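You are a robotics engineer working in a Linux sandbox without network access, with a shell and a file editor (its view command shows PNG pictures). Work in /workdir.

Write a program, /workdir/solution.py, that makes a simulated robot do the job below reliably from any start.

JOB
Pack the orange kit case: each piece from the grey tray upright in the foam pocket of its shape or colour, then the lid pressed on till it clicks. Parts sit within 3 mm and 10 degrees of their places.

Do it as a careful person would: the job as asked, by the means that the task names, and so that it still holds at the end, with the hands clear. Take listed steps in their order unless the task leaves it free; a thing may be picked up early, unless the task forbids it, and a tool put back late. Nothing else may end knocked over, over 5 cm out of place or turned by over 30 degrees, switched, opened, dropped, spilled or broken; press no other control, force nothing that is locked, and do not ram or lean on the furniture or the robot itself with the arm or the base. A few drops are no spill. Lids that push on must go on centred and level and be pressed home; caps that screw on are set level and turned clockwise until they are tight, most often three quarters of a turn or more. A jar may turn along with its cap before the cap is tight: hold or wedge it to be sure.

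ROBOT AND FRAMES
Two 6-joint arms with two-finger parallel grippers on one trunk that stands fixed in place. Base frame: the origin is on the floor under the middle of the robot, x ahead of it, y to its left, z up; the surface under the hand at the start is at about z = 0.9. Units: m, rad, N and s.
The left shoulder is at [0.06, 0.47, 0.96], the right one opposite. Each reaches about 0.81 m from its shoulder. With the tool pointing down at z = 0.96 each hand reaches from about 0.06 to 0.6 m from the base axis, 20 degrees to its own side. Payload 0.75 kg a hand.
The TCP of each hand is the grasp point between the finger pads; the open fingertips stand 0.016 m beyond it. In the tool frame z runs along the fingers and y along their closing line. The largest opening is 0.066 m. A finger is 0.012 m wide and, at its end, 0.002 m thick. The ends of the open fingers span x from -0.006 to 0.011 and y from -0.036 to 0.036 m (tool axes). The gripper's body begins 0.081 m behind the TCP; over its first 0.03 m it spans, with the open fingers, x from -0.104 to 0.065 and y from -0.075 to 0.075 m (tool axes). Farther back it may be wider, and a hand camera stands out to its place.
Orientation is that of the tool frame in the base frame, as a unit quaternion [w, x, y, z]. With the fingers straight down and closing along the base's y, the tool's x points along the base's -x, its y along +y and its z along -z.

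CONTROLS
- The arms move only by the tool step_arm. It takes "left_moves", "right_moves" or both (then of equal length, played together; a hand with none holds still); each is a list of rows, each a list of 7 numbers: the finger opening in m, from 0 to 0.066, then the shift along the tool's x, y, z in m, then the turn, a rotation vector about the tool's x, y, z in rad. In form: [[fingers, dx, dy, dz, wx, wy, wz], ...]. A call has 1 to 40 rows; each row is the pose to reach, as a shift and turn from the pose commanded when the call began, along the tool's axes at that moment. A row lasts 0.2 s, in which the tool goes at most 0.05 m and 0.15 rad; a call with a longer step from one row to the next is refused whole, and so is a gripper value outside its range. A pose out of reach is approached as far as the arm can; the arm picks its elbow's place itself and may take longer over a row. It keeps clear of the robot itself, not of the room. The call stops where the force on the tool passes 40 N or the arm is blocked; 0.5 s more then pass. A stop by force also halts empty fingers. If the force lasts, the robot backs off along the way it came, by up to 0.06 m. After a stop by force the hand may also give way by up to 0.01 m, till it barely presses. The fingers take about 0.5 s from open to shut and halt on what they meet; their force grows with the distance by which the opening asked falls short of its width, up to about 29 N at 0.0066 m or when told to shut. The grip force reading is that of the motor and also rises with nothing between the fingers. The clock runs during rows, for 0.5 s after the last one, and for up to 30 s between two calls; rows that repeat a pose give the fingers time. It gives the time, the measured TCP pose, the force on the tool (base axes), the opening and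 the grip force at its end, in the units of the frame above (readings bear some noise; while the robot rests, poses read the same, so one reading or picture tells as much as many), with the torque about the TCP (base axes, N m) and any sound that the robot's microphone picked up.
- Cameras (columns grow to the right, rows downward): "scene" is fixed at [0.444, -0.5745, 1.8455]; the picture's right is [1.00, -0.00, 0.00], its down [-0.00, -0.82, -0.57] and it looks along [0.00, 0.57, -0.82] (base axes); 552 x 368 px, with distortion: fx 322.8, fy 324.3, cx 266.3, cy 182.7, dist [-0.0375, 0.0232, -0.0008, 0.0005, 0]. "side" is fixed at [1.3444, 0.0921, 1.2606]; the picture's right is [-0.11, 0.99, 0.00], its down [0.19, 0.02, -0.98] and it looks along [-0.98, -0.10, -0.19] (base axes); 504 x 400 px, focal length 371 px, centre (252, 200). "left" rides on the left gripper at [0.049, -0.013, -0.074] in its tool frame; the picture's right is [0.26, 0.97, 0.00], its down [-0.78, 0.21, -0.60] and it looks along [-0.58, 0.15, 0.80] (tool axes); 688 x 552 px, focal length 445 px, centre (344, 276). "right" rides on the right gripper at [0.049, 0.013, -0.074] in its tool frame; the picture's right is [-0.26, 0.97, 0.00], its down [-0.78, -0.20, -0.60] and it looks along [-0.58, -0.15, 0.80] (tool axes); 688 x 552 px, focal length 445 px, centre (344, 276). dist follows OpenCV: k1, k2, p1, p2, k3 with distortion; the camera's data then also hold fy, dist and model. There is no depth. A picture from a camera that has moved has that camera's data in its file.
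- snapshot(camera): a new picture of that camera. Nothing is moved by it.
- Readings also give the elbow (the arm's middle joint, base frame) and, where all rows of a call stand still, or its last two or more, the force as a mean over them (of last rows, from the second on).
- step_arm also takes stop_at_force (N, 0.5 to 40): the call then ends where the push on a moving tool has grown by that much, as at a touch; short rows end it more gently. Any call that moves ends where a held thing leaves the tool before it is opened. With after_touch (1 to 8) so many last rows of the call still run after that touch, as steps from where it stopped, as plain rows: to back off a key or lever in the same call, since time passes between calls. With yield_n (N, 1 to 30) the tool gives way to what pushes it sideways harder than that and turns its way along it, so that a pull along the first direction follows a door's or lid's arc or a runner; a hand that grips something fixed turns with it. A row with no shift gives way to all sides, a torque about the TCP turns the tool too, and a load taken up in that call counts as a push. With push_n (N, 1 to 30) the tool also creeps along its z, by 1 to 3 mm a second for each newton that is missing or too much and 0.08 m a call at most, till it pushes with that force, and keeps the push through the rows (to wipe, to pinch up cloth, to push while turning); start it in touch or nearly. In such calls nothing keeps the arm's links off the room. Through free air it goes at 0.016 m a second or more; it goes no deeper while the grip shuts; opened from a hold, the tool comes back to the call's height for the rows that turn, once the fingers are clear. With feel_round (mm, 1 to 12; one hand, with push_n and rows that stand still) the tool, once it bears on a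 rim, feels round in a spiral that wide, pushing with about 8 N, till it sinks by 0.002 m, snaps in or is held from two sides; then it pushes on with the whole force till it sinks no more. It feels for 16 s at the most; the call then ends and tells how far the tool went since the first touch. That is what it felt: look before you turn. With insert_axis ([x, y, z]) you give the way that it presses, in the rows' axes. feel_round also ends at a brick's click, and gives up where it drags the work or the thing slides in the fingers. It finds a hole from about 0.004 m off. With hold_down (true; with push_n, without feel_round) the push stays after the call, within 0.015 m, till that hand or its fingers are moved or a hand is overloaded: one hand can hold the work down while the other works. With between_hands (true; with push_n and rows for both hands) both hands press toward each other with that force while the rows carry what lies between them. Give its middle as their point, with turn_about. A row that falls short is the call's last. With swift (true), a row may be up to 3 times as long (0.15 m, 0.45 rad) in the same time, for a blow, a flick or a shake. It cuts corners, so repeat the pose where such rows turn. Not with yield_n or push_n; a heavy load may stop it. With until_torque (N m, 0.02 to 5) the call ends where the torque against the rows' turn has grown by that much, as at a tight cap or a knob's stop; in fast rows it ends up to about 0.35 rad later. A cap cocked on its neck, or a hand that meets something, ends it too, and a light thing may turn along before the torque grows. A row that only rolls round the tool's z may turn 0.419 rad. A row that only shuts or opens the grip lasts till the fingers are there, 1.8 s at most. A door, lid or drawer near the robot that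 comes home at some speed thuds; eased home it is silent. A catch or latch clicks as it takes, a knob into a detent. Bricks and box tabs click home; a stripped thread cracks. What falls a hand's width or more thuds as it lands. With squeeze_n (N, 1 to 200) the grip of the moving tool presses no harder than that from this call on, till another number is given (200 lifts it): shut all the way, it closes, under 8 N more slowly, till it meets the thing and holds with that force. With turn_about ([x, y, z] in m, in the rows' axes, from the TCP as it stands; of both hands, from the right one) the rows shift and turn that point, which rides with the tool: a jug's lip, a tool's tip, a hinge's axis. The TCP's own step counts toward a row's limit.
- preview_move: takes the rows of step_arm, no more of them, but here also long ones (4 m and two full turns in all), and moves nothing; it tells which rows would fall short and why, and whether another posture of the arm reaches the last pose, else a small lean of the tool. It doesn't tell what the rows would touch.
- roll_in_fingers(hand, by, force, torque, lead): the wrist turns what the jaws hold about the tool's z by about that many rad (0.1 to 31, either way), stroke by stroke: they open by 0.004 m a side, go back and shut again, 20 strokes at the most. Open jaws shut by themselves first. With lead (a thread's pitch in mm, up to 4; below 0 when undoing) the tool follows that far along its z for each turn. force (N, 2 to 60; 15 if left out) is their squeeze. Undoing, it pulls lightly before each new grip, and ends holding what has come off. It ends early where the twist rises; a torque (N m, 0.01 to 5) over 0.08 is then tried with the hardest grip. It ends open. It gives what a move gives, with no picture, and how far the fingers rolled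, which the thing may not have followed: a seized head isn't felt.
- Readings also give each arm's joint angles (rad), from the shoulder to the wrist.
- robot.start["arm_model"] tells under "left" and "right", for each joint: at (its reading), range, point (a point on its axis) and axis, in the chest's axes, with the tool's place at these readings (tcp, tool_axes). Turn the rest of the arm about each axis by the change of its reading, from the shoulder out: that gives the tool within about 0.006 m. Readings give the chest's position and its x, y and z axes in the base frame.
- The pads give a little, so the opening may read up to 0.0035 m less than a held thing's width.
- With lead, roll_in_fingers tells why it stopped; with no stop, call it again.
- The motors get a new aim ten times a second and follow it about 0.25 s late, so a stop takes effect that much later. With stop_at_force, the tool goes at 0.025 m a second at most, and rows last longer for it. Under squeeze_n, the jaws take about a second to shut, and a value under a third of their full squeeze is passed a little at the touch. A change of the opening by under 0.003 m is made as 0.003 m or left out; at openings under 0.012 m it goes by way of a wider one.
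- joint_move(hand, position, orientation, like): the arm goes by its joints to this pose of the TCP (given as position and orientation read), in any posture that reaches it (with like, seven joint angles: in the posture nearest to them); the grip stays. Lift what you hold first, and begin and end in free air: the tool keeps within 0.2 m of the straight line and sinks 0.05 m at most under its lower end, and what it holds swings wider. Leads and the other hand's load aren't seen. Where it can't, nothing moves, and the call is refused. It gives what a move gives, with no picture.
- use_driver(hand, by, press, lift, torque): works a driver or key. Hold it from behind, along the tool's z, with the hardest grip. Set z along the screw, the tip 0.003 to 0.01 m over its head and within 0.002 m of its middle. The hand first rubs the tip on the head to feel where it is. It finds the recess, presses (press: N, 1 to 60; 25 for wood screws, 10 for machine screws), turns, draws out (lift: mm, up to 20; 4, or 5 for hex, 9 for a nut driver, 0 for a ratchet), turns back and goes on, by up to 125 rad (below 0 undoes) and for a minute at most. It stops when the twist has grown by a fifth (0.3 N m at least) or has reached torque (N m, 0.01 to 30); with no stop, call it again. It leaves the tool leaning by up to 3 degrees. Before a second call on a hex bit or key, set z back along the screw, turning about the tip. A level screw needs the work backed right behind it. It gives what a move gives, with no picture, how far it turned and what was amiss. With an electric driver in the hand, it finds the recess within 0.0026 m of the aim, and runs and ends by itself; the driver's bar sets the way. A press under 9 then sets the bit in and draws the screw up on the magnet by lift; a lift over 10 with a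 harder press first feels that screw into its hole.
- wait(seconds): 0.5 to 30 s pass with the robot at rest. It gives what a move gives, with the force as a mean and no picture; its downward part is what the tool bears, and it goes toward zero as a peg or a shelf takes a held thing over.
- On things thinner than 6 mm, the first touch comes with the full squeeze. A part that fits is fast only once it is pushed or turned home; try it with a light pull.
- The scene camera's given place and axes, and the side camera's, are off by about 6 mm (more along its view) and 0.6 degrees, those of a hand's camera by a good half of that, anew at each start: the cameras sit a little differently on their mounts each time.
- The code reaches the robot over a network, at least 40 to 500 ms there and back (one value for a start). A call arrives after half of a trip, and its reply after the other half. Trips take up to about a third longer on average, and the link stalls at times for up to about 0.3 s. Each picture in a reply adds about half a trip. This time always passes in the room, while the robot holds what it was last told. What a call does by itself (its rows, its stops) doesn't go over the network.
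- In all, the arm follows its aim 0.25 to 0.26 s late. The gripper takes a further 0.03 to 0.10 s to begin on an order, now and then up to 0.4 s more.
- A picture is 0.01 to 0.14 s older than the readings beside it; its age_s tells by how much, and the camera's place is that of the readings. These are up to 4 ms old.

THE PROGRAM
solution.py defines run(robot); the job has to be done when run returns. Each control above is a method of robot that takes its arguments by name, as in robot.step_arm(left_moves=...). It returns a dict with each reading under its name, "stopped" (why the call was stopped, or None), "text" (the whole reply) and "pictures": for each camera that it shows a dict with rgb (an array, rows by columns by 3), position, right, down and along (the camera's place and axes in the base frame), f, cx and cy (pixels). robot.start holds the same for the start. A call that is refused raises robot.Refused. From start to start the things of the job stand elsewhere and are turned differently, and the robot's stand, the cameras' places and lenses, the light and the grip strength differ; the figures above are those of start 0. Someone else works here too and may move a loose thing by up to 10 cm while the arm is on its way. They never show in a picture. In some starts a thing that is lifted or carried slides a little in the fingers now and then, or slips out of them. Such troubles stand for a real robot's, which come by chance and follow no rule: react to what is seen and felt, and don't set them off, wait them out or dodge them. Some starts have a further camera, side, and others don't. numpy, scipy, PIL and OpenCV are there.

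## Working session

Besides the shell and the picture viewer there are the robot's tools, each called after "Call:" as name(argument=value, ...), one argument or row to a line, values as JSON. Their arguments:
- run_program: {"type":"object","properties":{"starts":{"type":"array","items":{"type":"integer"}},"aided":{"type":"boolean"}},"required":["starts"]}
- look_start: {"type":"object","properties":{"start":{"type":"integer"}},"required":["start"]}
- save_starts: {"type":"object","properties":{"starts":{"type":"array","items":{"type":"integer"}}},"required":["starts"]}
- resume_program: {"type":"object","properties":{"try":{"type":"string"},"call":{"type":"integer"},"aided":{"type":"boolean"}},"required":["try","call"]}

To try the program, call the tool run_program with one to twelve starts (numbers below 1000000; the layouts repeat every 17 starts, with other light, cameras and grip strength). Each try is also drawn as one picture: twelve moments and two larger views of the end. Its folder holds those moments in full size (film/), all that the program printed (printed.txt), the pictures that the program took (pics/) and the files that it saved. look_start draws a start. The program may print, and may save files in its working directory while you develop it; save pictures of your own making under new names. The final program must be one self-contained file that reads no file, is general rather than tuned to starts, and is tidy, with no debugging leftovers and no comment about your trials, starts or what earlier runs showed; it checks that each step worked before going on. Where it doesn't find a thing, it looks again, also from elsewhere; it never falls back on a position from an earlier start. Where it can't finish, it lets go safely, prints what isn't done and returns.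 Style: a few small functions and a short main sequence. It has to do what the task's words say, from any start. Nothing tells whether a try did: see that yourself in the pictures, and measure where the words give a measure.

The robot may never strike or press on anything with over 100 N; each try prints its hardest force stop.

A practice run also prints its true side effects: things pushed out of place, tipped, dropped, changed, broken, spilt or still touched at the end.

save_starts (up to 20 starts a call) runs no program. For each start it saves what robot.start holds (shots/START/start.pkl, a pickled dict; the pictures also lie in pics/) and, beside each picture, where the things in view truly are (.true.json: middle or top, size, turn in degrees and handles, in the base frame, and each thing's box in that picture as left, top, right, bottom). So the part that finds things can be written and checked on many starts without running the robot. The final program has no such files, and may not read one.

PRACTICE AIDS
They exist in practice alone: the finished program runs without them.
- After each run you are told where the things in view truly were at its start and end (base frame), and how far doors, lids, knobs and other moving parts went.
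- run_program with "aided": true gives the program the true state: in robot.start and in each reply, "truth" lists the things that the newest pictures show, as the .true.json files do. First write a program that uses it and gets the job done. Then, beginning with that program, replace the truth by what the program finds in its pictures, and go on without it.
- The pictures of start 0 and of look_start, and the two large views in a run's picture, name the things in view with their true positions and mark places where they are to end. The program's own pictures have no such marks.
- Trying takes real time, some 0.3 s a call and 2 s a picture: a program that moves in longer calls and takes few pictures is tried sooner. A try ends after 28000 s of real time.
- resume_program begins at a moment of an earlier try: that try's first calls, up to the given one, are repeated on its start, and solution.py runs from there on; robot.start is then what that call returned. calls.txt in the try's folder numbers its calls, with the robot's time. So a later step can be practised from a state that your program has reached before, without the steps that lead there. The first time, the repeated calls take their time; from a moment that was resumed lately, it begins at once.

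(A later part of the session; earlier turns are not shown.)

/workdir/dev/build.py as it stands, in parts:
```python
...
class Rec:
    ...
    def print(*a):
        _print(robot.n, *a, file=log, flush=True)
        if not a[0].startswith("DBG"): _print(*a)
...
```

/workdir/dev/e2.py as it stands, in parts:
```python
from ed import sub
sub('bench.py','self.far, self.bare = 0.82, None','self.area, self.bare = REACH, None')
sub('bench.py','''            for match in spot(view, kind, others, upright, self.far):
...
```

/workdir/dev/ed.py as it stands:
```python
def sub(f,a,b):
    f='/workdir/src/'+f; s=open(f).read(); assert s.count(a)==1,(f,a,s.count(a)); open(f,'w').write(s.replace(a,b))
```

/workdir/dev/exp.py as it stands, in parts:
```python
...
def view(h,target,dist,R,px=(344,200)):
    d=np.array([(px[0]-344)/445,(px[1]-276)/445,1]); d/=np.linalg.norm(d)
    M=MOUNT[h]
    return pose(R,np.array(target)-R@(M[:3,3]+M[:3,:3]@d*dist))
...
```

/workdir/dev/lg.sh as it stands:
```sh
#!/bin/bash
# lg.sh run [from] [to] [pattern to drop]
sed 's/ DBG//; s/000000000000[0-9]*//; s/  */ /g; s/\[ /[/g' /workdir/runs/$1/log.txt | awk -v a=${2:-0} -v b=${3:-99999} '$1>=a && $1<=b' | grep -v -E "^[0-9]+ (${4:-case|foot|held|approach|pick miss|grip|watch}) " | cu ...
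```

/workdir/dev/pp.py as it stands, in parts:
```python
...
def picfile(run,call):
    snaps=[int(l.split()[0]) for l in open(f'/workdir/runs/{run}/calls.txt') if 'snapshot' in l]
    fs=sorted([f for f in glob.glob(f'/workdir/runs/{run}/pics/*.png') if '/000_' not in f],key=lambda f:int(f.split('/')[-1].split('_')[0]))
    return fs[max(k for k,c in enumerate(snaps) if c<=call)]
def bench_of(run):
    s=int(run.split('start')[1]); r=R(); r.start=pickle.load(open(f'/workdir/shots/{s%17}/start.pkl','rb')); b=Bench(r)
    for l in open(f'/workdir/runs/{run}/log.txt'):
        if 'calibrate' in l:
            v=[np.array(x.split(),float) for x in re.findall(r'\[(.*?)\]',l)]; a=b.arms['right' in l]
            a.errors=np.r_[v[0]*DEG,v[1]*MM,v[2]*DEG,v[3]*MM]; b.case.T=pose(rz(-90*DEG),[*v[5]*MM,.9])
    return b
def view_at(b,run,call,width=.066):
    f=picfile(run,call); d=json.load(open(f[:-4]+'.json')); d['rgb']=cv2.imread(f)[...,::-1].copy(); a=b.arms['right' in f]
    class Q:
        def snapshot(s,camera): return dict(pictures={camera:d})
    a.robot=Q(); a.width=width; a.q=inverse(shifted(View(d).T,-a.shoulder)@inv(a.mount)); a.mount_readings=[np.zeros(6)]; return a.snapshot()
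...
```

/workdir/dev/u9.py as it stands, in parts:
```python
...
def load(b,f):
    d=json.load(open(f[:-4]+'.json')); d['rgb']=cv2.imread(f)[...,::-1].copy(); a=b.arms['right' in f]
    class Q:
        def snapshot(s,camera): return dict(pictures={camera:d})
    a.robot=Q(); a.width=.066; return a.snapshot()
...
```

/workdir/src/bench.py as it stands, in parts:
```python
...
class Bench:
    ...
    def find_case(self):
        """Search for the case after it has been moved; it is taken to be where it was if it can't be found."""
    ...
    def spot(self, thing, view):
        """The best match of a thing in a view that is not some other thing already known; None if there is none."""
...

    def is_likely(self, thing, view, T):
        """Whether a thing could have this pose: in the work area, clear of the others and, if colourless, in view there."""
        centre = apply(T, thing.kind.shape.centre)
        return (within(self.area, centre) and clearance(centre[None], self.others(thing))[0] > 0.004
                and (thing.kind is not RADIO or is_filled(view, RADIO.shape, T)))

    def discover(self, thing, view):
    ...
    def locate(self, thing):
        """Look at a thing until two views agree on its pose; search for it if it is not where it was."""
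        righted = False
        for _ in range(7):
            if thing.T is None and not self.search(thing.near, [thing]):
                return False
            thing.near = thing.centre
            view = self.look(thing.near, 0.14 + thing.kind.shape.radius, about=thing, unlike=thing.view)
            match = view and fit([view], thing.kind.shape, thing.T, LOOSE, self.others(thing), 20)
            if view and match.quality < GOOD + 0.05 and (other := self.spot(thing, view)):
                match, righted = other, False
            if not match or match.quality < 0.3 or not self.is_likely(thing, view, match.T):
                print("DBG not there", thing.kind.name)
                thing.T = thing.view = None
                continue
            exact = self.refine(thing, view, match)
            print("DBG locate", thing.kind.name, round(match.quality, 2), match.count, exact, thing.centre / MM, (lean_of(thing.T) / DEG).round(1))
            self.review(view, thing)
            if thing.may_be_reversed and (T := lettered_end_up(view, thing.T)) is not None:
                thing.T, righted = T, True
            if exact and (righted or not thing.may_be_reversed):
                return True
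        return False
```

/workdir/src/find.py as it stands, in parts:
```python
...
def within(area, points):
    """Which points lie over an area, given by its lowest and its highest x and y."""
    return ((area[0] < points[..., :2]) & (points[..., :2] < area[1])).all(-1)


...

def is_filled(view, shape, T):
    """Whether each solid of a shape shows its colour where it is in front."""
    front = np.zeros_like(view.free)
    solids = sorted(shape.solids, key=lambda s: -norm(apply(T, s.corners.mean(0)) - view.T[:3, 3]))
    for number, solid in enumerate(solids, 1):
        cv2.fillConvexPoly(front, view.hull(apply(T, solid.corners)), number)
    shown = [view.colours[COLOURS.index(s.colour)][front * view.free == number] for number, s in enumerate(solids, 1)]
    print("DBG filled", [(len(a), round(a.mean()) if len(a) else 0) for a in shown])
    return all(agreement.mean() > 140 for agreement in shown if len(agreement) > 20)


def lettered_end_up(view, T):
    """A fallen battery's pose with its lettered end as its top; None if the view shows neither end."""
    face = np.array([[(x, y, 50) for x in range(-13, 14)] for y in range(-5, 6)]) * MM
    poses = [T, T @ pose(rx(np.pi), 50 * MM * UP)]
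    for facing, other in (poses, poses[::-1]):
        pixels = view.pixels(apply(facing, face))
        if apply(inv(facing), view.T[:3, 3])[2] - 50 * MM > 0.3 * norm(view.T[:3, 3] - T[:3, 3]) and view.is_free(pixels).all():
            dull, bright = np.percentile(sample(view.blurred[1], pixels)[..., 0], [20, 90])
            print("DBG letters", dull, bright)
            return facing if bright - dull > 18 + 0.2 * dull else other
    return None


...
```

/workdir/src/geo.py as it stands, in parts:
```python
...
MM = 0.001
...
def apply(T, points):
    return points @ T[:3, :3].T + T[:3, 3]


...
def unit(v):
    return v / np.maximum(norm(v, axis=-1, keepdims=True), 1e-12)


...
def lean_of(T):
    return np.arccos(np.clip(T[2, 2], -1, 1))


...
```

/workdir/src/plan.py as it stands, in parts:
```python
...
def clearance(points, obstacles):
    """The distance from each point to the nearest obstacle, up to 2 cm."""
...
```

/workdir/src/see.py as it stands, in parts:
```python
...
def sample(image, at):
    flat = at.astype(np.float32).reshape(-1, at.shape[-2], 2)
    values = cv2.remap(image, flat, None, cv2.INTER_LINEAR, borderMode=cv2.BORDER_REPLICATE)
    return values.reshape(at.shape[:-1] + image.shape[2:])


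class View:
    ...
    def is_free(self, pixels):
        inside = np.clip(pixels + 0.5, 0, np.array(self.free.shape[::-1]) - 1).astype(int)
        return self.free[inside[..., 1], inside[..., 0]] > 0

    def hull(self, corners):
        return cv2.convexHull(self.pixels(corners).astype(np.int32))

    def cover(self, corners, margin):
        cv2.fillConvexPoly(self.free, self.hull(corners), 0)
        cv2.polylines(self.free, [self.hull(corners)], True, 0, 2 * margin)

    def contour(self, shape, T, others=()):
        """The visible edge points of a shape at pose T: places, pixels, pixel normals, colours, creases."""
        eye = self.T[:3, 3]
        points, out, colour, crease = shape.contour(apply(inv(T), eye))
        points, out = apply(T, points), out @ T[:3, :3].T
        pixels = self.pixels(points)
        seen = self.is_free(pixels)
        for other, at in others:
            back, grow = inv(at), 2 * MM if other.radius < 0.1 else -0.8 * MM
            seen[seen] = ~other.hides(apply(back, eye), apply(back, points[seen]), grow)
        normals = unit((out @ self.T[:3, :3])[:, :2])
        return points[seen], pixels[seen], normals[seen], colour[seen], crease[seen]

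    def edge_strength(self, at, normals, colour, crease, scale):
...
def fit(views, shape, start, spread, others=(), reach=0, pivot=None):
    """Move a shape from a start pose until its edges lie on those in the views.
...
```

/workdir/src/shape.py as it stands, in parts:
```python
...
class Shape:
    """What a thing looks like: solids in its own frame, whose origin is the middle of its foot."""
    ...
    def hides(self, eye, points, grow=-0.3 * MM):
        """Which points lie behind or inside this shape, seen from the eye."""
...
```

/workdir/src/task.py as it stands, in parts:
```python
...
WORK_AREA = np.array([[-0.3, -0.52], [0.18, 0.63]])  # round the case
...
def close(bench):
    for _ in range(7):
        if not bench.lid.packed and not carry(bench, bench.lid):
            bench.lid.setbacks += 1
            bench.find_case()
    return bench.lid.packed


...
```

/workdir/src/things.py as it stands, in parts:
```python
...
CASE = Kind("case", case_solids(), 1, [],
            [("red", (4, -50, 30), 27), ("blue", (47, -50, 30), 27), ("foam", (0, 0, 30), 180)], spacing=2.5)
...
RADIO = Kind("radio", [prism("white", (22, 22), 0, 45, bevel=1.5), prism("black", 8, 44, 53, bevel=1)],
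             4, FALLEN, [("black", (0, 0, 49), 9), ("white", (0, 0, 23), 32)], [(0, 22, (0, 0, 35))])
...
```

```bash
cd /workdir/dev; cat > e3.py <<'E'
from ed import sub
s=open('/workdir/src/find.py').read(); a=s.index('def is_filled'); b=s.index('def lettered_end_up')
s=s[:a]+'''def is_radio(view, T, others, whole):
    """Whether a view has the radio's plain white body at this pose and, if it is to be whole, its black knob."""
    body, knob = (Shape([solid]) for solid in RADIO.shape.solids)
    core = apply(T, np.mgrid[-8:9:4, -8:9:4, 3:43:3].reshape(3, -1).T * MM)
    if (seen := view.sees(core, others + [(knob, T)])).sum() < 30:
        return False
    rgb = sample(view.blurred[1], view.pixels(core[seen])[None])[0] + 1
    dull, usual = np.percentile(rgb.min(1), [15, 50])
    print("DBG radio", round(dull / usual, 2), round(np.median(rgb.min(1) / rgb.max(1)), 2), round(fit([view], knob, T, [1e-4] * 3 + [1e-3] * 3, [(body, T)]).quality, 2))
    plain = dull > 0.68 * usual and np.median(rgb.min(1) / rgb.max(1)) > 0.84
    return plain and (not whole or fit([view], knob, T, [1e-4] * 3 + [1e-3] * 3, [(body, T)]).quality > 0.5)


'''+s[b:]
open('/workdir/src/find.py','w').write(s)
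sub('see.py','''    def hull(self, corners):
        return cv2.convexHull(self.pixels(corners).astype(np.int32))

    def cover(self, corners, margin):
        cv2.fillConvexPoly(self.free, self.hull(corners), 0)
        cv2.polylines(self.free, [self.hull(corners)], True, 0, 2 * margin)
''','''    def cover(self, corners, margin):
        hull = cv2.convexHull(self.pixels(corners).astype(np.int32))
        cv2.fillConvexPoly(self.free, hull, 0)
        cv2.polylines(self.free, [hull], True, 0, 2 * margin)

    def sees(self, points, others):
        """Which points are in the picture and hidden neither by the fingers nor by other shapes at their poses."""
        seen = self.is_free(self.pixels(points))
        for other, at in others:
            back, grow = inv(at), 2 * MM if other.radius < 0.1 else -0.8 * MM
            seen[seen] = ~other.hides(apply(back, self.T[:3, 3]), apply(back, points[seen]), grow)
        return seen
''')
sub('see.py','''        eye = self.T[:3, 3]
        points, out, colour, crease = shape.contour(apply(inv(T), eye))
        points, out = apply(T, points), out @ T[:3, :3].T
        pixels = self.pixels(points)
        seen = self.is_free(pixels)
        for other, at in others:
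            back, grow = inv(at), 2 * MM if other.radius < 0.1 else -0.8 * MM
            seen[seen] = ~other.hides(apply(back, eye), apply(back, points[seen]), grow)
        normals = unit((out @ self.T[:3, :3])[:, :2])
        return points[seen], pixels[seen], normals[seen], colour[seen], crease[seen]
''','''        points, out, colour, crease = shape.contour(apply(inv(T), self.T[:3, 3]))
        points, normals = apply(T, points), unit((out @ T[:3, :3].T @ self.T[:3, :3])[:, :2])
        seen = self.sees(points, others)
        return points[seen], self.pixels(points[seen]), normals[seen], colour[seen], crease[seen]
''')
sub('bench.py','''    def is_likely(self, thing, view, T):
        """Whether a thing could have this pose: in the work area, clear of the others and, if colourless, in view there."""
        centre = apply(T, thing.kind.shape.centre)
        return (within(self.area, centre) and clearance(centre[None], self.others(thing))[0] > 0.004
                and (thing.kind is not RADIO or is_filled(view, RADIO.shape, T)))
''','''    def is_likely(self, thing, view, T, whole=True):
        """Whether a match is in the work area and clear of the other things; the colourless radio is checked further."""
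        centre, others = apply(T, thing.kind.shape.centre), self.others(thing)
        free = within(self.area, centre) and clearance(centre[None], [o for o in others if o[0] is not CASE.shape])[0] > 0.004
        return free and (thing.kind is not RADIO or is_radio(view, T, others, whole))
''')
sub('bench.py','not self.is_likely(thing, view, match.T):\n                print','not self.is_likely(thing, view, match.T, whole=False):\n                print')
E
python e3.py; cat > u23.py <<'E'
from pp import *
import find
np.set_printoptions(precision=1,suppress=True)
last=[None]
def pr(*a): last[0]=[float(x) for x in a[1:]]
find.print=pr
run=sys.argv[1]; b=bench_of(run); b.area=b.case.T[:2,3]+WORK_AREA; radio=b.pieces[5]
snaps=[int(l.split()[0]) for l in open(f'/workdir/runs/{run}/calls.txt') if 'snapshot' in l]
for c in snaps:
    if c<int(sys.argv[2]) or c>int(sys.argv[3]) or 'scene' in picfile(run,c): continue
    v=view_at(b,run,c); m=b.spot(radio,v)
    if m: print(run[-2:],c, apply(m.T,RADIO.shape.centre)/MM,round(lean_of(m.T)/DEG),round(m.quality,2),m.count,last[0])
E
(timeout 570 python u23.py 027_start14 30 500 > /tmp/a.txt &  timeout 570 python u23.py 027_start13 30 262 > /tmp/b.txt; wait); cat /tmp/a.txt /tmp/b.txt
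```

```text
14 52 [539.4 138.5 918.5] 66 0.47 143 [0.89, 0.9399999976158142, 0.56]
14 65 [629.4 136.5 935.2] 89 0.59 162 [0.9, 0.8700000047683716, 0.56]
14 81 [631.   53.7 936.2] 178 0.57 106 [0.9, 0.949999988079071, 0.66]
14 92 [597.8 116.6 914.6] 53 0.59 92 [0.83, 0.9599999785423279, 0.7]
14 94 [497.3 139.  930.1] 1 0.8 137 [0.91, 0.9800000190734863, 0.82]
14 107 [524.4 230.4 924.3] 44 0.45 220 [0.79, 0.949999988079071, 0.57]
14 109 [501.5 128.9 943.3] 53 0.61 179 [0.74, 0.8999999761581421, 0.63]
14 120 [719.  -93.5 928.5] 67 0.57 79 [0.78, 0.8500000238418579, 0.53]
14 130 [497.5 139.3 929.5] 1 0.68 179 [0.88, 0.9200000166893005, 0.64]
14 132 [498.7 140.  928.2] 1 0.64 217 [0.9, 0.9200000166893005, 0.52]
14 135 [499.8 142.6 930.8] 1 0.54 214 [0.86, 0.9300000071525574, 0.64]
14 137 [499.  142.2 928.9] 1 0.69 220 [0.82, 0.9399999976158142, 0.77]
14 140 [499.  138.7 931.1] 2 0.57 174 [0.84, 0.8600000143051147, 0.56]
14 157 [498.5 139.4 927.3] 0 0.81 181 [0.88, 0.9399999976158142, 0.81]
14 159 [497.  138.6 930.7] 0 0.85 219 [0.79, 0.9800000190734863, 0.89]
14 163 [496.7 140.6 929.9] 0 0.71 220 [0.87, 0.9700000286102295, 0.73]
14 175 [497.3 140.7 929.2] 0 0.77 220 [0.86, 0.9700000286102295, 0.75]
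14 197 [668.4 248.8 937.1] 167 0.52 88 [0.91, 0.9200000166893005, 0.54]
14 202 [460.7 200.6 935.2] 50 0.46 184 [0.72, 0.9599999785423279, 0.54]
14 214 [570.  203.  936.4] 44 0.51 110 [0.89, 0.9599999785423279, 0.69]
14 221 [718.7  29.5 938.8] 42 0.51 153 [0.79, 0.9100000262260437, 0.62]
14 247 [ 741.2 -199.6  931. ] 52 0.55 143 [0.78, 0.8399999737739563, 0.53]
14 263 [498.7 139.8 929.2] 0 0.78 142 [0.88, 0.9399999976158142, 0.8]
14 275 [ 700.  -520.   934.1] 26 0.43 132 [0.71, 0.949999988079071, 0.51]
14 288 [596.  112.  928.7] 58 0.51 149 [0.8, 0.9399999976158142, 0.57]
14 305 [736.   66.5 936.5] 66 0.51 181 [0.73, 0.8600000143051147, 0.53]
14 315 [496.  138.5 929.1] 0 0.76 220 [0.93, 0.9800000190734863, 0.82]
14 319 [496.  137.4 930.8] 1 0.75 178 [0.77, 0.9900000095367432, 0.76]
14 321 [498.6 137.7 929.5] 0 0.78 220 [0.8, 0.9700000286102295, 0.76]
14 323 [676.5  58.  935.2] 179 0.47 184 [0.89, 0.8799999952316284, 0.64]
14 332 [499.  138.4 928.4] 1 0.7 220 [0.85, 0.949999988079071, 0.82]
14 337 [502.2 141.7 931. ] 2 0.57 214 [0.85, 0.9399999976158142, 0.54]
14 376 [480.9 -29.7 915.8] 82 0.43 164 [0.7, 0.9100000262260437, 0.53]
14 383 [500.1 141.  928.7] 1 0.62 215 [0.84, 0.9599999785423279, 0.73]
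14 402 [499.5 137.2 932.4] 2 0.69 179 [0.92, 0.9700000286102295, 0.71]
14 421 [501.  136.9 929.8] 0 0.83 219 [0.87, 0.949999988079071, 0.89]
14 423 [499.4 135.8 929.8] 1 0.7 220 [0.73, 0.9800000190734863, 0.79]
14 425 [500.  137.  929.5] 0 0.86 178 [0.89, 0.9700000286102295, 0.92]
14 445 [498.7 137.6 929.4] 0 0.78 125 [0.95, 0.9800000190734863, 0.87]
14 447 [502.2 140.6 926.8] 0 0.6 216 [0.87, 0.9300000071525574, 0.66]
14 451 [502.3 140.5 926.8] 0 0.6 216 [0.87, 0.9300000071525574, 0.73]
14 453 [466.7 124.7 918.7] 98 0.53 85 [0.74, 0.9300000071525574, 0.57]
14 455 [501.2 139.1 928.3] 1 0.59 216 [0.86, 0.9300000071525574, 0.72]
14 459 [498.4 137.4 928.7] 0 0.78 124 [0.95, 0.9800000190734863, 0.87]
14 461 [501.  138.7 928.3] 1 0.6 216 [0.87, 0.9399999976158142, 0.71]
14 463 [ 578.  -176.6  930.5] 69 0.5 143 [0.85, 0.9399999976158142, 0.51]
14 465 [501.4 139.4 928.4] 1 0.57 216 [0.87, 0.9399999976158142, 0.75]
14 469 [500.9 139.  928.4] 1 0.59 216 [0.87, 0.9300000071525574, 0.71]
14 471 [466.8 127.9 931. ] 101 0.52 83 [0.69, 0.9200000166893005, 0.5]
14 483 [501.6 137.9 930.5] 1 0.52 215 [0.86, 0.9399999976158142, 0.63]
14 485 [ 731.  -201.9  925.1] 113 0.47 185 [0.86, 0.8700000047683716, 0.55]
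13 51 [ 684.6 -126.5  940.1] 58 0.52 183 [0.9, 0.8899999856948853, 0.51]
13 54 [485.  414.8 928.4] 0 0.66 220 [0.92, 0.949999988079071, 0.56]
13 56 [482.9 413.4 931.2] 1 0.75 133 [0.78, 0.9800000190734863, 0.75]
13 58 [482.4 414.2 929.1] 0 0.64 219 [0.92, 0.9800000190734863, 0.78]
13 63 [482.5 414.  929. ] 0 0.71 219 [0.92, 0.949999988079071, 0.85]
13 67 [577.1  58.6 934.9] 21 0.55 143 [0.99, 0.9300000071525574, 0.55]
13 80 [480.4 415.5 927.5] 1 0.64 202 [0.89, 0.9599999785423279, 0.75]
13 102 [504.3 448.9 932.8] 46 0.54 205 [0.8, 0.9599999785423279, 0.74]
13 111 [701.1 -63.7 927.6] 1 0.43 174 [0.77, 0.9100000262260437, 0.51]
13 131 [ 698.1 -117.6  930.7] 55 0.49 184 [0.88, 0.8700000047683716, 0.59]
13 136 [530.5 300.5 920.3] 44 0.51 162 [0.94, 1.0, 0.63]
13 145 [568.9 186.3 900.2] 71 0.45 181 [0.86, 0.9900000095367432, 0.7]
13 153 [ 684.3 -115.6  920.6] 100 0.73 141 [0.89, 0.8899999856948853, 0.65]
13 170 [ 649.1 -136.   932.4] 48 0.45 125 [0.84, 0.9399999976158142, 0.71]
13 178 [471.6 178.5 937.1] 63 0.48 184 [0.83, 0.9599999785423279, 0.89]
13 205 [ 692.4 -119.   922.4] 100 0.62 182 [0.87, 0.8700000047683716, 0.75]
13 220 [560.8 181.9 920.4] 79 0.44 87 [0.8, 0.949999988079071, 0.67]
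13 237 [483.9 415.  928.5] 0 0.65 220 [0.77, 0.9399999976158142, 0.66]
13 239 [484.2 414.2 928.8] 0 0.61 219 [0.9, 0.9399999976158142, 0.57]
13 252 [406.9  63.9 923. ] 0 0.68 220 [0.93, 0.949999988079071, 0.63]
13 254 [405.   63.2 924. ] 0 0.67 220 [0.9, 0.9900000095367432, 0.69]
13 257 [405.5  63.5 925.1] 1 0.65 215 [0.94, 0.9200000166893005, 0.61]
```

```bash
cd /workdir/dev; cat > e4.py <<'E'
from ed import sub
s=open('/workdir/src/find.py').read(); a=s.index('def is_radio'); b=s.index('def lettered_end_up')
s=s[:a]+'''def is_radio(view, match, others, strict):
    """Whether a match has the radio's plain white body; if strict, it must also be a clear one, with the black knob."""
    body, knob = (Shape([solid]) for solid in RADIO.shape.solids)
    core = apply(match.T, np.mgrid[-8:9:4, -8:9:4, 3:43:3].reshape(3, -1).T * MM)
    if (seen := view.sees(core, others + [(knob, match.T)])).sum() < 30:
        return False
    rgb = sample(view.blurred[1], view.pixels(core[seen])[None])[0] + 1
    dull, usual = np.percentile(rgb.min(1), [15, 50])
    plain = dull > 0.68 * usual and np.median(rgb.min(1) / rgb.max(1)) > (0.9 if strict else 0.8)
    if not (plain and strict):
        return plain
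    topped = fit([view], knob, match.T, [1e-4] * 3 + [1e-3] * 3, [(body, match.T)])
    print("DBG radio", round(dull / usual, 2), round(np.median(rgb.min(1) / rgb.max(1)), 2), round(topped.quality, 2))
    return match.count > 120 and min(match.quality, topped.quality) > 0.55


'''+s[b:]
open('/workdir/src/find.py','w').write(s)
sub('bench.py','def is_likely(self, thing, view, T, whole=True):','def is_likely(self, thing, view, match, strict=True):')
sub('bench.py','centre, others = apply(T, thing.kind.shape.centre), self.others(thing)\n        free = within(self.area, centre) and clearance(centre[None], [o for o in others if o[0] is not CASE.shape])[0] > 0.004',
 'centre, others = apply(match.T, thing.kind.shape.centre), self.others(thing)\n        free = within(self.area, centre) and clearance(centre[None], others)[0] > 0.002')
sub('bench.py','is_radio(view, T, others, whole)','is_radio(view, match, others, strict)')
sub('bench.py','self.is_likely(thing, view, match.T):','self.is_likely(thing, view, match):')
sub('bench.py','self.is_likely(thing, view, match.T, whole=False)','self.is_likely(thing, view, match, strict=False)')
E
python e4.py; grep -n "def distance" -A12 ../src/shape.py | head -3; grep -h "lying\|tilt" ../shots/6/pics/000_scene.true.json | head; python - <<'E'
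import json,glob
for s in (6,10,16,11,15):
    d=json.load(open(f'/workdir/shots/{s}/pics/000_scene.true.json'))
    d=d if isinstance(d,list) else d['things']
    print(s,[(t['name'],t.get('tilt'),t.get('centre') or t.get('middle')) for t in d if t.get('tilt')])
E
```

```text
87:    def distance(self, points):
88-        """How far points in the shape's frame are from it, its solids taken as boxes and cylinders."""
89-        nearest = np.full(len(points), np.inf)
{"time_s": 0.0, "things": [{"name": "trial meter", "centre": [0.47, 0.302, 0.927], "size": [0.11, 0.04, 0.046], "yaw": -90.0, "tilt": 0, "foot_top_z": [0.904, 0.95], "box": [258, 111, 271, 134]}, {"name": "spare battery pack", "centre": [0.387, 0.107, 0.929], "size": [0.036, 0.02, 0.05], "yaw": 168.0, "tilt": 0, "foot_top_z": [0.904, 0.954], "box": [233, 144, 246, 162]}, {"name": "sealant bottle", "centre": [0.349, 0.309, 0.93], "size": [0.029, 0.029, 0.052], "yaw": -19.0, "tilt": 0, "foot_top_z": [0.904, 0.956], "box": [223, 111, 233, 128]}, {"name": "pipe union", "centre": [0.499, 0.177, 0.927], "size": [0.034, 0.034, 0.046], "yaw": -7.0, "tilt": 0, "foot_top_z": [0.904, 0.95], "box": [270, 132, 281, 149]}, {"name": "pipe union", "centre": [0.484, 0.108, 0.927], "size": [0.034, 0.034, 0.046], "yaw": 170.0, "tilt": 0, "foot_top_z": [0.904, 0.95], "box": [266, 144, 277, 161]}, {"name": "hot line transmitter", "centre": [0.318, 0.181, 0.926], "size": [0.024, 0.024, 0.052], "yaw": -140.0, "tilt": 0, "foot_top_z": [0.9, 0.952], "box": [213, 133, 221, 150]}, {"name": "cold line transmitter", "centre": [0.344, 0.446, 0.912], "size": [0.024, 0.024, 0.052], "yaw": -10.0, "tilt": 90, "foot_top_z": [0.897, 0.928], "box": [222, 100, 231, 111]}, {"name": "radio module", "centre": [0.397, 0.155, 0.93], "size": [0.022, 0.022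, 0.053], "yaw": 87.0, "tilt": 0, "foot_top_z": [0.904, 0.957], "box": [238, 135, 246, 152]}, {"name": "orange case lid", "centre": [0.511, -0.382, 0.938], "size": [0.236, 0.15, 0.072], "yaw": 19.0, "tilt": 1, "foot_top_z": [0.9, 0.977], "box": [233, 239, 374, 347]}, {"name": "kit goods tray", "centre": [0.425, 0.232, 0.905], "size": [0.3, 0.19, 0.011], "yaw": -90.0, "tilt": 0, "foot_top_z": [0.9, 0.911], "box": [220, 112, 285, 166]}, {"name": "flash button", "centre": [0.577, -0.643, 0.943], "handles": [[0.577, -0.643, 0.945]], "moves": "slides", "axis": [0.0, 0.0, -1.0], "now": -0.0, "shut_open": [0.0, 0.002]}, {"name": "programmer lid", "centre": [0.65, -0.6, 0.959], "handles": [[0.593, -0.6, 0.96]], "moves": "turns", "axis": [0.0, 1.0, 0.0], "pivot": [0.704, -0.6, 0.956], "now": -0.0, "shut_open": [0.0, 105.0], "box": [367, 353, 443, 378]}, {"name": "orange kit case", "centre": [0.465, -0.08, 0.915], "size": [0.236, 0.15, 0.03], "yaw": -90.0, "tilt": 0, "foot_top_z": [0.9, 0.93], "box": [241, 166, 303, 234]}, {"name": "board programmer", "centre": [0.635, -0.6, 0.927], "size": [0.124, 0.16, 0.055], "yaw": -90.0, "tilt": 0, "foot_top_z": [0.9, 0.955], "box": [337, 352, 435, 378]}]}
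6 [('cold line transmitter', 90, [0.344, 0.446, 0.912]), ('orange case lid', 1, [0.511, -0.382, 0.938])]
10 [('cold line transmitter', 69, [0.555, 0.351, 0.92])]
16 [('radio module', 90, [0.285, 0.212, 0.911])]
11 [('hot line transmitter', 9, [0.631, 0.285, 0.927])]
15 [('cold line transmitter', 9, [0.531, 0.204, 0.927]), ('radio module', 8, [0.533, 0.136, 0.928]), ('orange case lid', 1, [0.46, -0.337, 0.938])]
```

```bash
cd /workdir/dev; python - <<'E'
from ed import sub
sub('task.py','''            bench.lid.setbacks += 1
            bench.find_case()
''','''            bench.lid.setbacks += 1
            if bench.lid.T is not None:
                bench.find_case()
''')
E
python build.py 2400; python -m pyflakes ../solution.py 2>&1 | head; python -c "import ast;ast.parse(open('/workdir/solution.py').read())"
```

```text
python3.13: No module named pyflakes
```

Call:
run_program(
  starts=[6,16,10,15],
)

```text
start 6: the program ran to its end; ended at 129 s after 53 calls; force stops 0; side effects: none; picture: runs/031_start6/film.png
truly, at the start (base frame, m): trial meter middle [0.47, 0.302, 0.927], turned -90.0 degrees; spare battery pack middle [0.387, 0.107, 0.929], turned 168.0 degrees; sealant bottle middle [0.349, 0.309, 0.93], turned -19.0 degrees; pipe union middle [0.499, 0.177, 0.927], turned -7.0 degrees; pipe union middle [0.484, 0.108, 0.927], turned 170.0 degrees; hot line transmitter middle [0.318, 0.181, 0.926], turned -140.0 degrees; cold line transmitter middle [0.344, 0.446, 0.912], turned -10.0 degrees; radio module middle [0.397, 0.155, 0.93], turned 87.0 degrees; orange case lid middle [0.511, -0.382, 0.938], turned 19.0 degrees; kit goods tray middle [0.425, 0.232, 0.905], turned -90.0 degrees; flash button middle [0.577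, -0.643, 0.943], slid to -0.0 (shut 0.0, open 0.002); programmer lid middle [0.65, -0.6, 0.959], turned to -0.0 degrees (shut 0.0, open 105.0); orange kit case middle [0.465, -0.08, 0.915], turned -90.0 degrees; board programmer middle [0.635, -0.6, 0.927], turned -90.0 degrees
truly, at the end (base frame, m): trial meter middle [0.47, 0.302, 0.927], turned -90.0 degrees; spare battery pack middle [0.387, 0.107, 0.929], turned 168.0 degrees; sealant bottle middle [0.349, 0.309, 0.93], turned -19.0 degrees; pipe union middle [0.499, 0.177, 0.927], turned -7.0 degrees; pipe union middle [0.484, 0.108, 0.927], turned 170.0 degrees; hot line transmitter middle [0.318, 0.181, 0.926], turned -140.0 degrees; cold line transmitter middle [0.344, 0.446, 0.912], turned -10.0 degrees; radio module middle [0.397, 0.155, 0.93], turned 87.0 degrees; orange case lid middle [0.511, -0.382, 0.938], turned 19.0 degrees; kit goods tray middle [0.425, 0.232, 0.905], turned -90.0 degrees; failed resin print middle [0.577, 0.564, 0.917], turned -65.0 degrees; flash button middle [0.577, -0.643, 0.943], slid to -0.0 (shut 0.0, open 0.002); back nuts drawer middle [0.618, 0.7, 1.027], slid to 0.0 (shut 0.0, open 0.105); programmer lid middle [0.65, -0.6, 0.959], turned to -0.0 degrees (shut 0.0, open 105.0); spacers drawer middle [0.618, 0.7, 0.973], slid to 0.0 (shut 0.0, open 0.105); board programmer middle [0.635, -0.6, 0.927], turned -90.0 degrees
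truly, parts that move: flash button slides from 0 (shut) to 2 (open) mm: -0 at the start, -0 to -0 on the way, -0 at the end; programmer lid turns from 0 (shut) to 105 (open) degrees: -0 at the start, -0 to -0 on the way, -0 at the end; back nuts drawer slides from 0 (shut) to 105 (open) mm: 0 at the start, 0 to 0 on the way, 0 at the end; spacers drawer slides from 0 (shut) to 105 (open) mm: 0 at the start, 0 to 0 on the way, 0 at the end; brass union nut turns from 0 (shut) to 360 (open) degrees: 0 at the start, 0 to 0 on the way, 0 at the end; spare drawer slides from 0 (shut) to 105 (open) mm: 0 at the start, 0 to 0 on the way, 0 at the end; olives drawer slides from 0 (shut) to 105 (open) mm: 0 at the start, 0 to 0 on the way, 0 at the end
Stopped by an error: ValueError('attempt to get argmax of an empty sequence')
Not in place: meter, battery, sealant, hot transmitter, cold transmitter, radio, union, union, lid
calls 53 real 129

start 16: the program ran to its end; ended at 761 s after 367 calls; force stops 0; side effects: none; picture: runs/031_start16/film.png
truly, at the start (base frame, m): trial meter middle [0.454, 0.376, 0.927], turned 52.0 degrees; spare battery pack middle [0.369, 0.195, 0.929], turned -76.0 degrees; sealant bottle middle [0.356, 0.34, 0.93], turned -174.0 degrees; pipe union middle [0.473, 0.237, 0.927], turned -90.0 degrees; pipe union middle [0.396, 0.279, 0.927], turned -81.0 degrees; hot line transmitter middle [0.483, 0.171, 0.93], turned -169.0 degrees; cold line transmitter middle [0.44, 0.172, 0.93], turned 69.0 degrees; radio module middle [0.285, 0.212, 0.911], turned 180.0 degrees; orange case lid middle [0.41, -0.36, 0.936], turned 91.0 degrees; orange kit case middle [0.465, -0.03, 0.915], turned -90.0 degrees; kit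 goods tray middle [0.425, 0.282, 0.905], turned -90.0 degrees; display lens middle [0.628, -0.188, 0.904], turned 145.0 degrees; printed meter cover middle [0.665, 0.173, 0.928], turned 2.0 degrees
truly, at the end (base frame, m): trial meter middle [0.503, 0.018, 0.933], turned 90.0 degrees; spare battery pack middle [0.503, -0.073, 0.935], turned -89.0 degrees; sealant bottle middle [0.503, -0.121, 0.936], turned 157.0 degrees; pipe union middle [0.434, 0.012, 0.933], turned -106.0 degrees; pipe union middle [0.435, 0.06, 0.933], turned -98.0 degrees; hot line transmitter middle [0.435, -0.035, 0.936], turned 131.0 degrees; cold line transmitter middle [0.434, -0.078, 0.936], turned -8.0 degrees; radio module middle [0.435, -0.12, 0.936], turned 0.0 degrees; orange case lid middle [0.465, -0.03, 0.96], turned 90.0 degrees; kit goods tray middle [0.425, 0.282, 0.905], turned -90.0 degrees; flash button middle [0.577, -0.593, 0.943], slid to -0.0 (shut 0.0, open 0.002); failed resin print middle [0.577, 0.614, 0.917], turned -65.0 degrees; programmer lid middle [0.65, -0.55, 0.959], turned to -0.0 degrees (shut 0.0, open 105.0); board programmer middle [0.635, -0.55, 0.927], turned -90.0 degrees
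truly, parts that move: programmer lid turns from 0 (shut) to 105 (open) degrees: -0 at the start, -0 to -0 on the way, -0 at the end; flash button slides from 0 (shut) to 2 (open) mm: -0 at the start, -0 to -0 on the way, -0 at the end; brass union nut turns from 0 (shut) to 360 (open) degrees: 0 at the start, 0 to 0 on the way, 0 at the end; logger rocker switch turns from -11 (shut) to 11 (open) degrees: -11 at the start, -11 to -11 on the way, -11 at the end; meter power button slides from 0 (shut) to 1 (open) mm: -0 at the start, -0 to -0 on the way, -0 at the end; board test button slides from 0 (shut) to 0 (open) mm: -0 at the start, -0 to -0 on the way, -0 at the end; left double base unit door turns from 0 (shut) to 108 (open) degrees: 0 at the start, 0 to 0 on the way, 0 at the end
The case is packed and its lid has clicked shut.
calls 367 real 829

start 10: the program ran to its end; ended at 812 s after 432 calls; force stops 0; side effects: none; picture: runs/031_start10/film.png
truly, at the start (base frame, m): trial meter middle [0.433, 0.378, 0.927], turned -12.0 degrees; spare battery pack middle [0.373, 0.255, 0.929], turned -98.0 degrees; sealant bottle middle [0.414, 0.473, 0.93], turned -94.0 degrees; pipe union middle [0.498, 0.306, 0.927], turned -94.0 degrees; pipe union middle [0.42, 0.308, 0.927], turned 48.0 degrees; hot line transmitter middle [0.507, 0.232, 0.93], turned 43.0 degrees; cold line transmitter middle [0.555, 0.351, 0.92], turned 67.0 degrees; radio module middle [0.443, 0.169, 0.926], turned -173.0 degrees; orange case lid middle [0.467, -0.348, 0.936], turned 179.0 degrees; kit goods tray middle [0.453, 0.355, 0.905], turned -94.0 degrees; failed resin print middle [0.627, 0.664, 0.917], turned -65.0 degrees; flash button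 middle [0.627, -0.543, 0.943], slid to -0.0 (shut 0.0, open 0.002); programmer lid middle [0.7, -0.5, 0.959], turned to -0.0 degrees (shut 0.0, open 105.0)
truly, at the end (base frame, m): trial meter middle [0.553, 0.068, 0.933], turned -91.0 degrees; spare battery pack middle [0.552, -0.022, 0.935], turned -91.0 degrees; sealant bottle middle [0.551, -0.07, 0.936], turned 147.0 degrees; pipe union middle [0.484, 0.062, 0.933], turned -125.0 degrees; pipe union middle [0.485, 0.111, 0.933], turned 18.0 degrees; hot line transmitter middle [0.484, 0.015, 0.936], turned 28.0 degrees; cold line transmitter middle [0.484, -0.028, 0.936], turned 123.0 degrees; radio module middle [0.482, -0.071, 0.936], turned 179.0 degrees; orange case lid middle [0.514, 0.019, 0.96], turned -91.0 degrees; kit goods tray middle [0.452, 0.355, 0.905], turned -94.0 degrees; flash button middle [0.627, -0.543, 0.943], slid to -0.0 (shut 0.0, open 0.002); failed resin print middle [0.627, 0.664, 0.917], turned -65.0 degrees
truly, parts that move: flash button slides from 0 (shut) to 2 (open) mm: -0 at the start, -0 to -0 on the way, -0 at the end; programmer lid turns from 0 (shut) to 105 (open) degrees: -0 at the start, -0 to -0 on the way, -0 at the end; brass union nut turns from 0 (shut) to 360 (open) degrees: 0 at the start, 0 to 0 on the way, 0 at the end; meter power button slides from 0 (shut) to 1 (open) mm: -0 at the start, -0 to -0 on the way, -0 at the end; spacers drawer slides from 0 (shut) to 105 (open) mm: 0 at the start, 0 to 0 on the way, 0 at the end; back nuts drawer slides from 0 (shut) to 105 (open) mm: 0 at the start, 0 to 0 on the way, 0 at the end; spare drawer slides from 0 (shut) to 105 (open) mm: 0 at the start, 0 to 0 on the way, 0 at the end; hand pump plunger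 slides from 0 (shut) to 35 (open) mm: -0 at the start, -0 to -0 on the way, -0 at the end
The case is packed and its lid has clicked shut.
calls 432 real 936

start 15: the program ran to its end; ended at 740 s after 346 calls; force stops 0; side effects: none; picture: runs/031_start15/film.png
truly, at the start (base frame, m): trial meter middle [0.47, 0.302, 0.927], turned -90.0 degrees; spare battery pack middle [0.356, 0.157, 0.929], turned 155.0 degrees; sealant bottle middle [0.363, 0.362, 0.93], turned -134.0 degrees; pipe union middle [0.397, 0.29, 0.927], turned -160.0 degrees; pipe union middle [0.425, 0.202, 0.927], turned -173.0 degrees; hot line transmitter middle [0.466, 0.149, 0.93], turned 11.0 degrees; cold line transmitter middle [0.531, 0.204, 0.927], turned -20.0 degrees; radio module middle [0.533, 0.136, 0.928], turned -150.0 degrees; orange case lid middle [0.46, -0.337, 0.938], turned -2.0 degrees; kit goods tray middle [0.425, 0.232, 0.905], turned -90.0 degrees; flash button middle [0.577, -0.643, 0.943], slid to -0.0 (shut 0.0, open 0.002); programmer lid middle [0.65, -0.6, 0.959], turned to -0.0 degrees (shut 0.0, open 105.0); printed meter cover middle [0.665, 0.123, 0.928], turned 3.0 degrees; board programmer middle [0.635, -0.6, 0.927], turned -90.0 degrees; failed resin print middle [0.577, 0.564, 0.917], turned -65.0 degrees; orange kit case middle [0.465, -0.08, 0.915], turned -90.0 degrees
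truly, at the end (base frame, m): trial meter middle [0.503, -0.031, 0.933], turned -90.0 degrees; spare battery pack middle [0.503, -0.122, 0.935], turned 91.0 degrees; sealant bottle middle [0.503, -0.17, 0.936], turned 180.0 degrees; pipe union middle [0.435, 0.01, 0.933], turned -176.0 degrees; pipe union middle [0.434, -0.039, 0.933], turned 172.0 degrees; hot line transmitter middle [0.435, -0.085, 0.936], turned 26.0 degrees; cold line transmitter middle [0.435, -0.127, 0.936], turned -84.0 degrees; radio module middle [0.435, -0.171, 0.936], turned 179.0 degrees; orange case lid middle [0.465, -0.08, 0.96], turned 90.0 degrees; kit goods tray middle [0.425, 0.232, 0.905], turned -90.0 degrees; failed resin print middle [0.577, 0.564, 0.917], turned -65.0 degrees; programmer lid middle [0.65, -0.6, 0.959], turned to -0.0 degrees (shut 0.0, open 105.0); board programmer middle [0.635, -0.6, 0.927], turned -90.0 degrees
truly, parts that move: flash button slides from 0 (shut) to 2 (open) mm: -0 at the start, -0 to -0 on the way, -0 at the end; programmer lid turns from 0 (shut) to 105 (open) degrees: -0 at the start, -0 to -0 on the way, -0 at the end; spacers drawer slides from 0 (shut) to 105 (open) mm: 0 at the start, 0 to 0 on the way, 0 at the end; brass union nut turns from 0 (shut) to 360 (open) degrees: 0 at the start, 0 to 0 on the way, 0 at the end; meter power button slides from 0 (shut) to 1 (open) mm: -0 at the start, -0 to -0 on the way, -0 at the end; back nuts drawer slides from 0 (shut) to 105 (open) mm: 0 at the start, 0 to 0 on the way, 0 at the end; board test button slides from 0 (shut) to 0 (open) mm: -0 at the start, -0 to -0 on the way, -0 at the end
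The case is packed and its lid has clicked shut.
calls 346 real 823
```

```bash
cd /workdir/dev; tail -32 ../runs/031_start6/log.txt | cut -c1-200; ./lg.sh 031_start16 | grep -v -E "locate .* True|press|rim"
```

```text
43 DBG found sealant [342.1 312.4 905.4] 126 0.62 108
43 DBG radio 0.8 0.96 0.82
43 DBG found radio [389.1 158.3 928. ] 1 0.68 220
43 DBG found union [492.  181.8 924.8] 1 0.59 207
45 DBG found union [475.3 111.8 925.7] 1 0.61 254
49 DBG found hot transmitter [309.3 184.1 926.8] 0 0.57 262
49 DBG found cold transmitter [476.9 269.7 902.8] 103 0.43 96
51 DBG locate meter 0.71 483 True [458.8 307.3 925.8] 0.0
51 DBG gone sealant 0.13 155
51 DBG found sealant [337.8 312.9 929.7] 2 0.55 225
51 DBG gone cold transmitter 0.21 129
51 DBG found cold transmitter [330.1 450.9 910.4] 90 0.72 231
51 Stopped by an error: ValueError('attempt to get argmax of an empty sequence')
51 DBG Traceback (most recent call last):
  File "solution.py", line 1466, in main
    if pack(bench):
       ~~~~^^^^^^^
  File "solution.py", line 1435, in pack
    if not carry(bench, piece := loose[0]):
           ~~~~~^^^^^^^^^^^^^^^^^^^^^^^^^^
  File "solution.py", line 1414, in carry
    if claim_seat(bench, thing) or not (hop := next_hop(bench, thing)):
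                                               ~~~~~~~~^^^^^^^^^^^^^^
  File "solution.py", line 1373, in next_hop
    return hop if hop and hop.cost < 9 else plan(*route, stops(bench, thing), *room)
                                                         ~~~~~^^^^^^^^^^^^^^
  File "solution.py", line 1359, in stops
    middle = points[(radius - 0.4 * abs(points[:, 1] - y)).argmax()]
                    ~~~~~~~~~~~~~~~~~~~~~~~~~~~~~~~~~~~~~~~~~~~~~^^
ValueError: attempt to get argmax of an empty sequence

53 Not in place: meter, battery, sealant, hot transmitter, cold transmitter, radio, union, union, lid
20 calibrate right 6 1.2 [-0.2 0.3 -0.3 -2.2 1.4 2. ] [-0.4 -1.4 0.1] [0. -0.2 0.1] [1.1 0.1 4.3] [1.3 0.3 3.4] [468.7 -38.9]
34 calibrate left 6 0.84 [-1.2 0.1 -0.2 1.7 1.4 1.2] [13.4 -5.4 -0.7] [0.2 0.2 0.1] [-1.2 2.4 3.9] [-1.6 2.8 4.6] [468.7 -38.9]
38 found lid [408.6 -368. 933.8] 0 0.71 282
41 found meter [463.4 367.7 925.6] 0 0.58 578
41 found battery [377. 184.7 923.1] 0 0.69 198
41 found sealant [364.4 332.9 931.2] 2 0.64 209
41 found hot transmitter [490.6 161.2 928.6] 0 0.6 261
41 found cold transmitter [447.1 162.9 928.6] 1 0.72 103
41 radio 0.97 0.99 0.03
41 radio 0.97 0.99 0.03
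41 radio 0.96 0.99 0.04
41 radio 0.96 0.99 0.07
41 found union [481.8 227.5 925.2] 1 0.58 252
41 found union [404.4 270.9 925.9] 0 0.49 250
43 radio 0.78 0.98 0.21
43 radio 0.75 0.98 0.24
43 radio 0.76 0.98 0.18
43 radio 0.75 0.98 0.0
43 radio 0.71 0.98 0.28
43 radio 0.75 0.98 0.0
43 radio 0.72 0.96 0.0
43 radio 0.75 0.98 0.0
43 radio 0.81 0.97 0.0
43 radio 0.8 0.97 0.0
43 radio 0.76 0.98 0.0
43 radio 0.76 0.99 0.0
43 radio 0.8 0.97 0.0
43 radio 0.79 0.99 0.0
43 radio 0.81 0.96 0.0
43 radio 0.85 0.96 0.0
43 radio 0.85 0.96 0.0
43 radio 0.77 0.97 0.0
43 radio 0.79 0.97 0.0
43 radio 0.81 0.96 0.0
43 radio 0.8 0.96 0.0
43 radio 0.88 0.92 0.26
43 radio 0.88 0.92 0.26
43 radio 0.77 0.98 0.0
43 radio 0.74 0.98 0.0
43 radio 0.8 0.99 0.0
43 radio 0.98 0.99 0.0
43 radio 0.98 0.99 0.0
43 radio 0.98 0.99 0.0
43 radio 0.98 0.99 0.0
43 radio 0.98 0.99 0.0
43 radio 0.98 0.99 0.0
43 radio 0.98 0.99 0.0
43 radio 0.98 0.99 0.0
43 radio 0.85 0.93 0.25
43 radio 0.85 0.93 0.25
43 radio 0.81 0.92 0.26
43 radio 0.81 0.92 0.26
43 radio 0.98 0.99 0.0
43 radio 0.78 0.99 0.02
43 radio 0.79 0.98 0.02
43 radio 0.8 0.98 0.02
43 radio 0.77 0.98 0.01
43 radio 0.9 0.96 0.5
43 radio 0.75 0.96 0.05
43 radio 0.89 0.96 0.0
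43 radio 0.95 0.96 0.0
43 radio 0.94 0.96 0.0
43 radio 0.95 0.95 0.0
43 radio 0.85 0.96 0.4
43 radio 0.94 0.96 0.0
43 radio 0.69 0.9 0.55
43 radio 0.99 0.93 0.53
43 radio 0.77 0.98 0.02
43 radio 0.96 0.96 0.0
43 radio 0.94 0.95 0.0
43 radio 0.91 0.92 0.0
43 radio 0.95 0.96 0.0
43 radio 0.94 0.91 0.0
43 radio 0.95 0.93 0.0
43 radio 0.95 0.93 0.0
43 radio 0.87 0.96 0.45
43 radio 0.96 0.96 0.0
43 radio 0.94 0.93 0.0
43 radio 0.96 0.96 0.0
43 radio 0.88 0.92 0.0
43 radio 0.98 0.99 0.0
43 radio 0.87 0.99 0.63
43 radio 0.87 0.96 0.47
43 radio 0.99 0.93 0.0
43 radio 0.86 0.92 0.0
43 radio 0.86 0.92 0.0
43 radio 0.94 0.99 0.47
43 radio 0.94 0.94 0.36
43 radio 0.9 0.97 0.44
43 radio 0.71 0.9 0.52
43 radio 0.98 0.99 0.0
43 radio 0.68 0.91 0.69
43 radio 0.91 0.91 0.0
43 radio 0.91 0.91 0.0
43 radio 0.95 0.95 0.0
43 radio 0.69 0.91 0.66
43 radio 0.68 0.98 0.48
45 radio 0.94 0.95 0.4
45 radio 0.93 0.95 0.32
45 radio 0.85 0.97 0.0
45 radio 0.86 0.99 0.0
45 radio 0.86 0.99 0.0
45 radio 0.83 0.99 0.0
45 radio 0.76 0.93 0.09
45 radio 0.9 0.93 0.02
45 radio 0.83 0.99 0.0
45 radio 0.85 0.99 0.0
45 radio 0.68 0.97 0.86
45 found radio [292.4 205.9 908.7] 91 0.64 156
47 hop meter left slant -30 0.04 7.3 True [507.3 8.6]
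70 set down [1.4 -0.7 -0.4]
74 hop battery left slant 5 0.02 10.9 False [324.7 9.1]
86 set down [0.3 0.1 -2.5]
90 locate battery 0.72 144 False [325.3 7.4 918.9] 2.0
92 hop battery right slant 20 0.036 5.7 True [506.2 -81.5]
117 seated battery 0.71 212 [0.7 -0.1 1.1 0.2 -0.1 -1.3]
120 hop sealant left slant 0 0.029 11.0 False [324.7 9.1]
131 set down [1.2 0.3 -0.3]
135 locate sealant 0.52 340 False [324.8 10.1 927.4] 1.6
137 hop sealant right slant 10 0.029 6.1 True [505.5 -129.9]
158 seated sealant 0.54 491 [0.5 -0.8 -0.1 0.5 -0.2 0.1]
162 hop hot transmitter left slant 25 0.021 5.6 True [438.4 -42.6]
182 seated hot transmitter 0.59 351 [0.8 0.2 -0.1 -0. 0.2 -0.2]
184 hop cold transmitter left slant 35 0.021 6.7 True [437.8 -85.4]
205 seated cold transmitter 0.61 356 [0.4 0. 0.4 -0.7 -0.3 0. ]
207 hop radio left slant -90 0.022 20.4 False [351.4 13.1]
220 set down [0.1 -1.3 -1.2]
224 locate radio 0.7 215 False [326.9 11.7 906.9] 94.9
226 hop radio right slant 65 0.022 12.2 True [437.4 -128.4]
232 radio 0.79 0.98 0.76
232 found radio [342.8 -68.6 902.8] 96 0.75 214
236 hop union left slant 15 0.021 5.3 True [439. 3.5]
260 seated union 0.64 200 [-0.5 -0.3 0.6 -0.4 0.3 0.1]
262 hop union left slant 10 0.021 5.1 True [439.5 51.7]
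283 seated union 0.62 201 [0.8 1.5 -0.4 -1.5 1. 0.2]
285 hop meter left slant 35 0.05 6.7 True [507.5 8.4]
304 seated meter 0.56 688 [-0.1 -0.4 0. 0.6 0.5 -0.5]
306 hop radio right slant 60 0.022 11.4 True [437.7 -128.7]
329 seated radio 0.74 300 [-0.1 -0.3 0.4 0.2 0.3 -1. ]
333 seated meter 0.66 548 [0.2 -0.2 0.3 0.2 0.3 -0.1]
333 seated battery 0.78 256 [0.4 -1.3 1.1 1.1 -0.6 -0.4]
333 seated sealant 0.64 293 [0.3 -0.9 0. 0.2 -0.4 0.1]
333 seated hot transmitter 0.58 354 [0.1 -0.2 -0.1 0.2 -0.3 -0. ]
333 seated cold transmitter 0.58 356 [0.5 -0.2 -0.1 -0.4 -0.3 0.1]
333 seated radio 0.85 299 [-0.2 -0.2 0. 0.3 0.1 -0.8]
333 seated union 0.64 201 [-0.7 0.2 0.1 -0.8 -0.1 0.4]
333 seated union 0.65 190 [-1.4 -0. 0.2 -0.3 -1. 0.3]
335 hop lid right slant 25 0.014 6.0 True [468.2 -39.2]
361 heard: snap
367 The case is packed and its lid has clicked shut.
```

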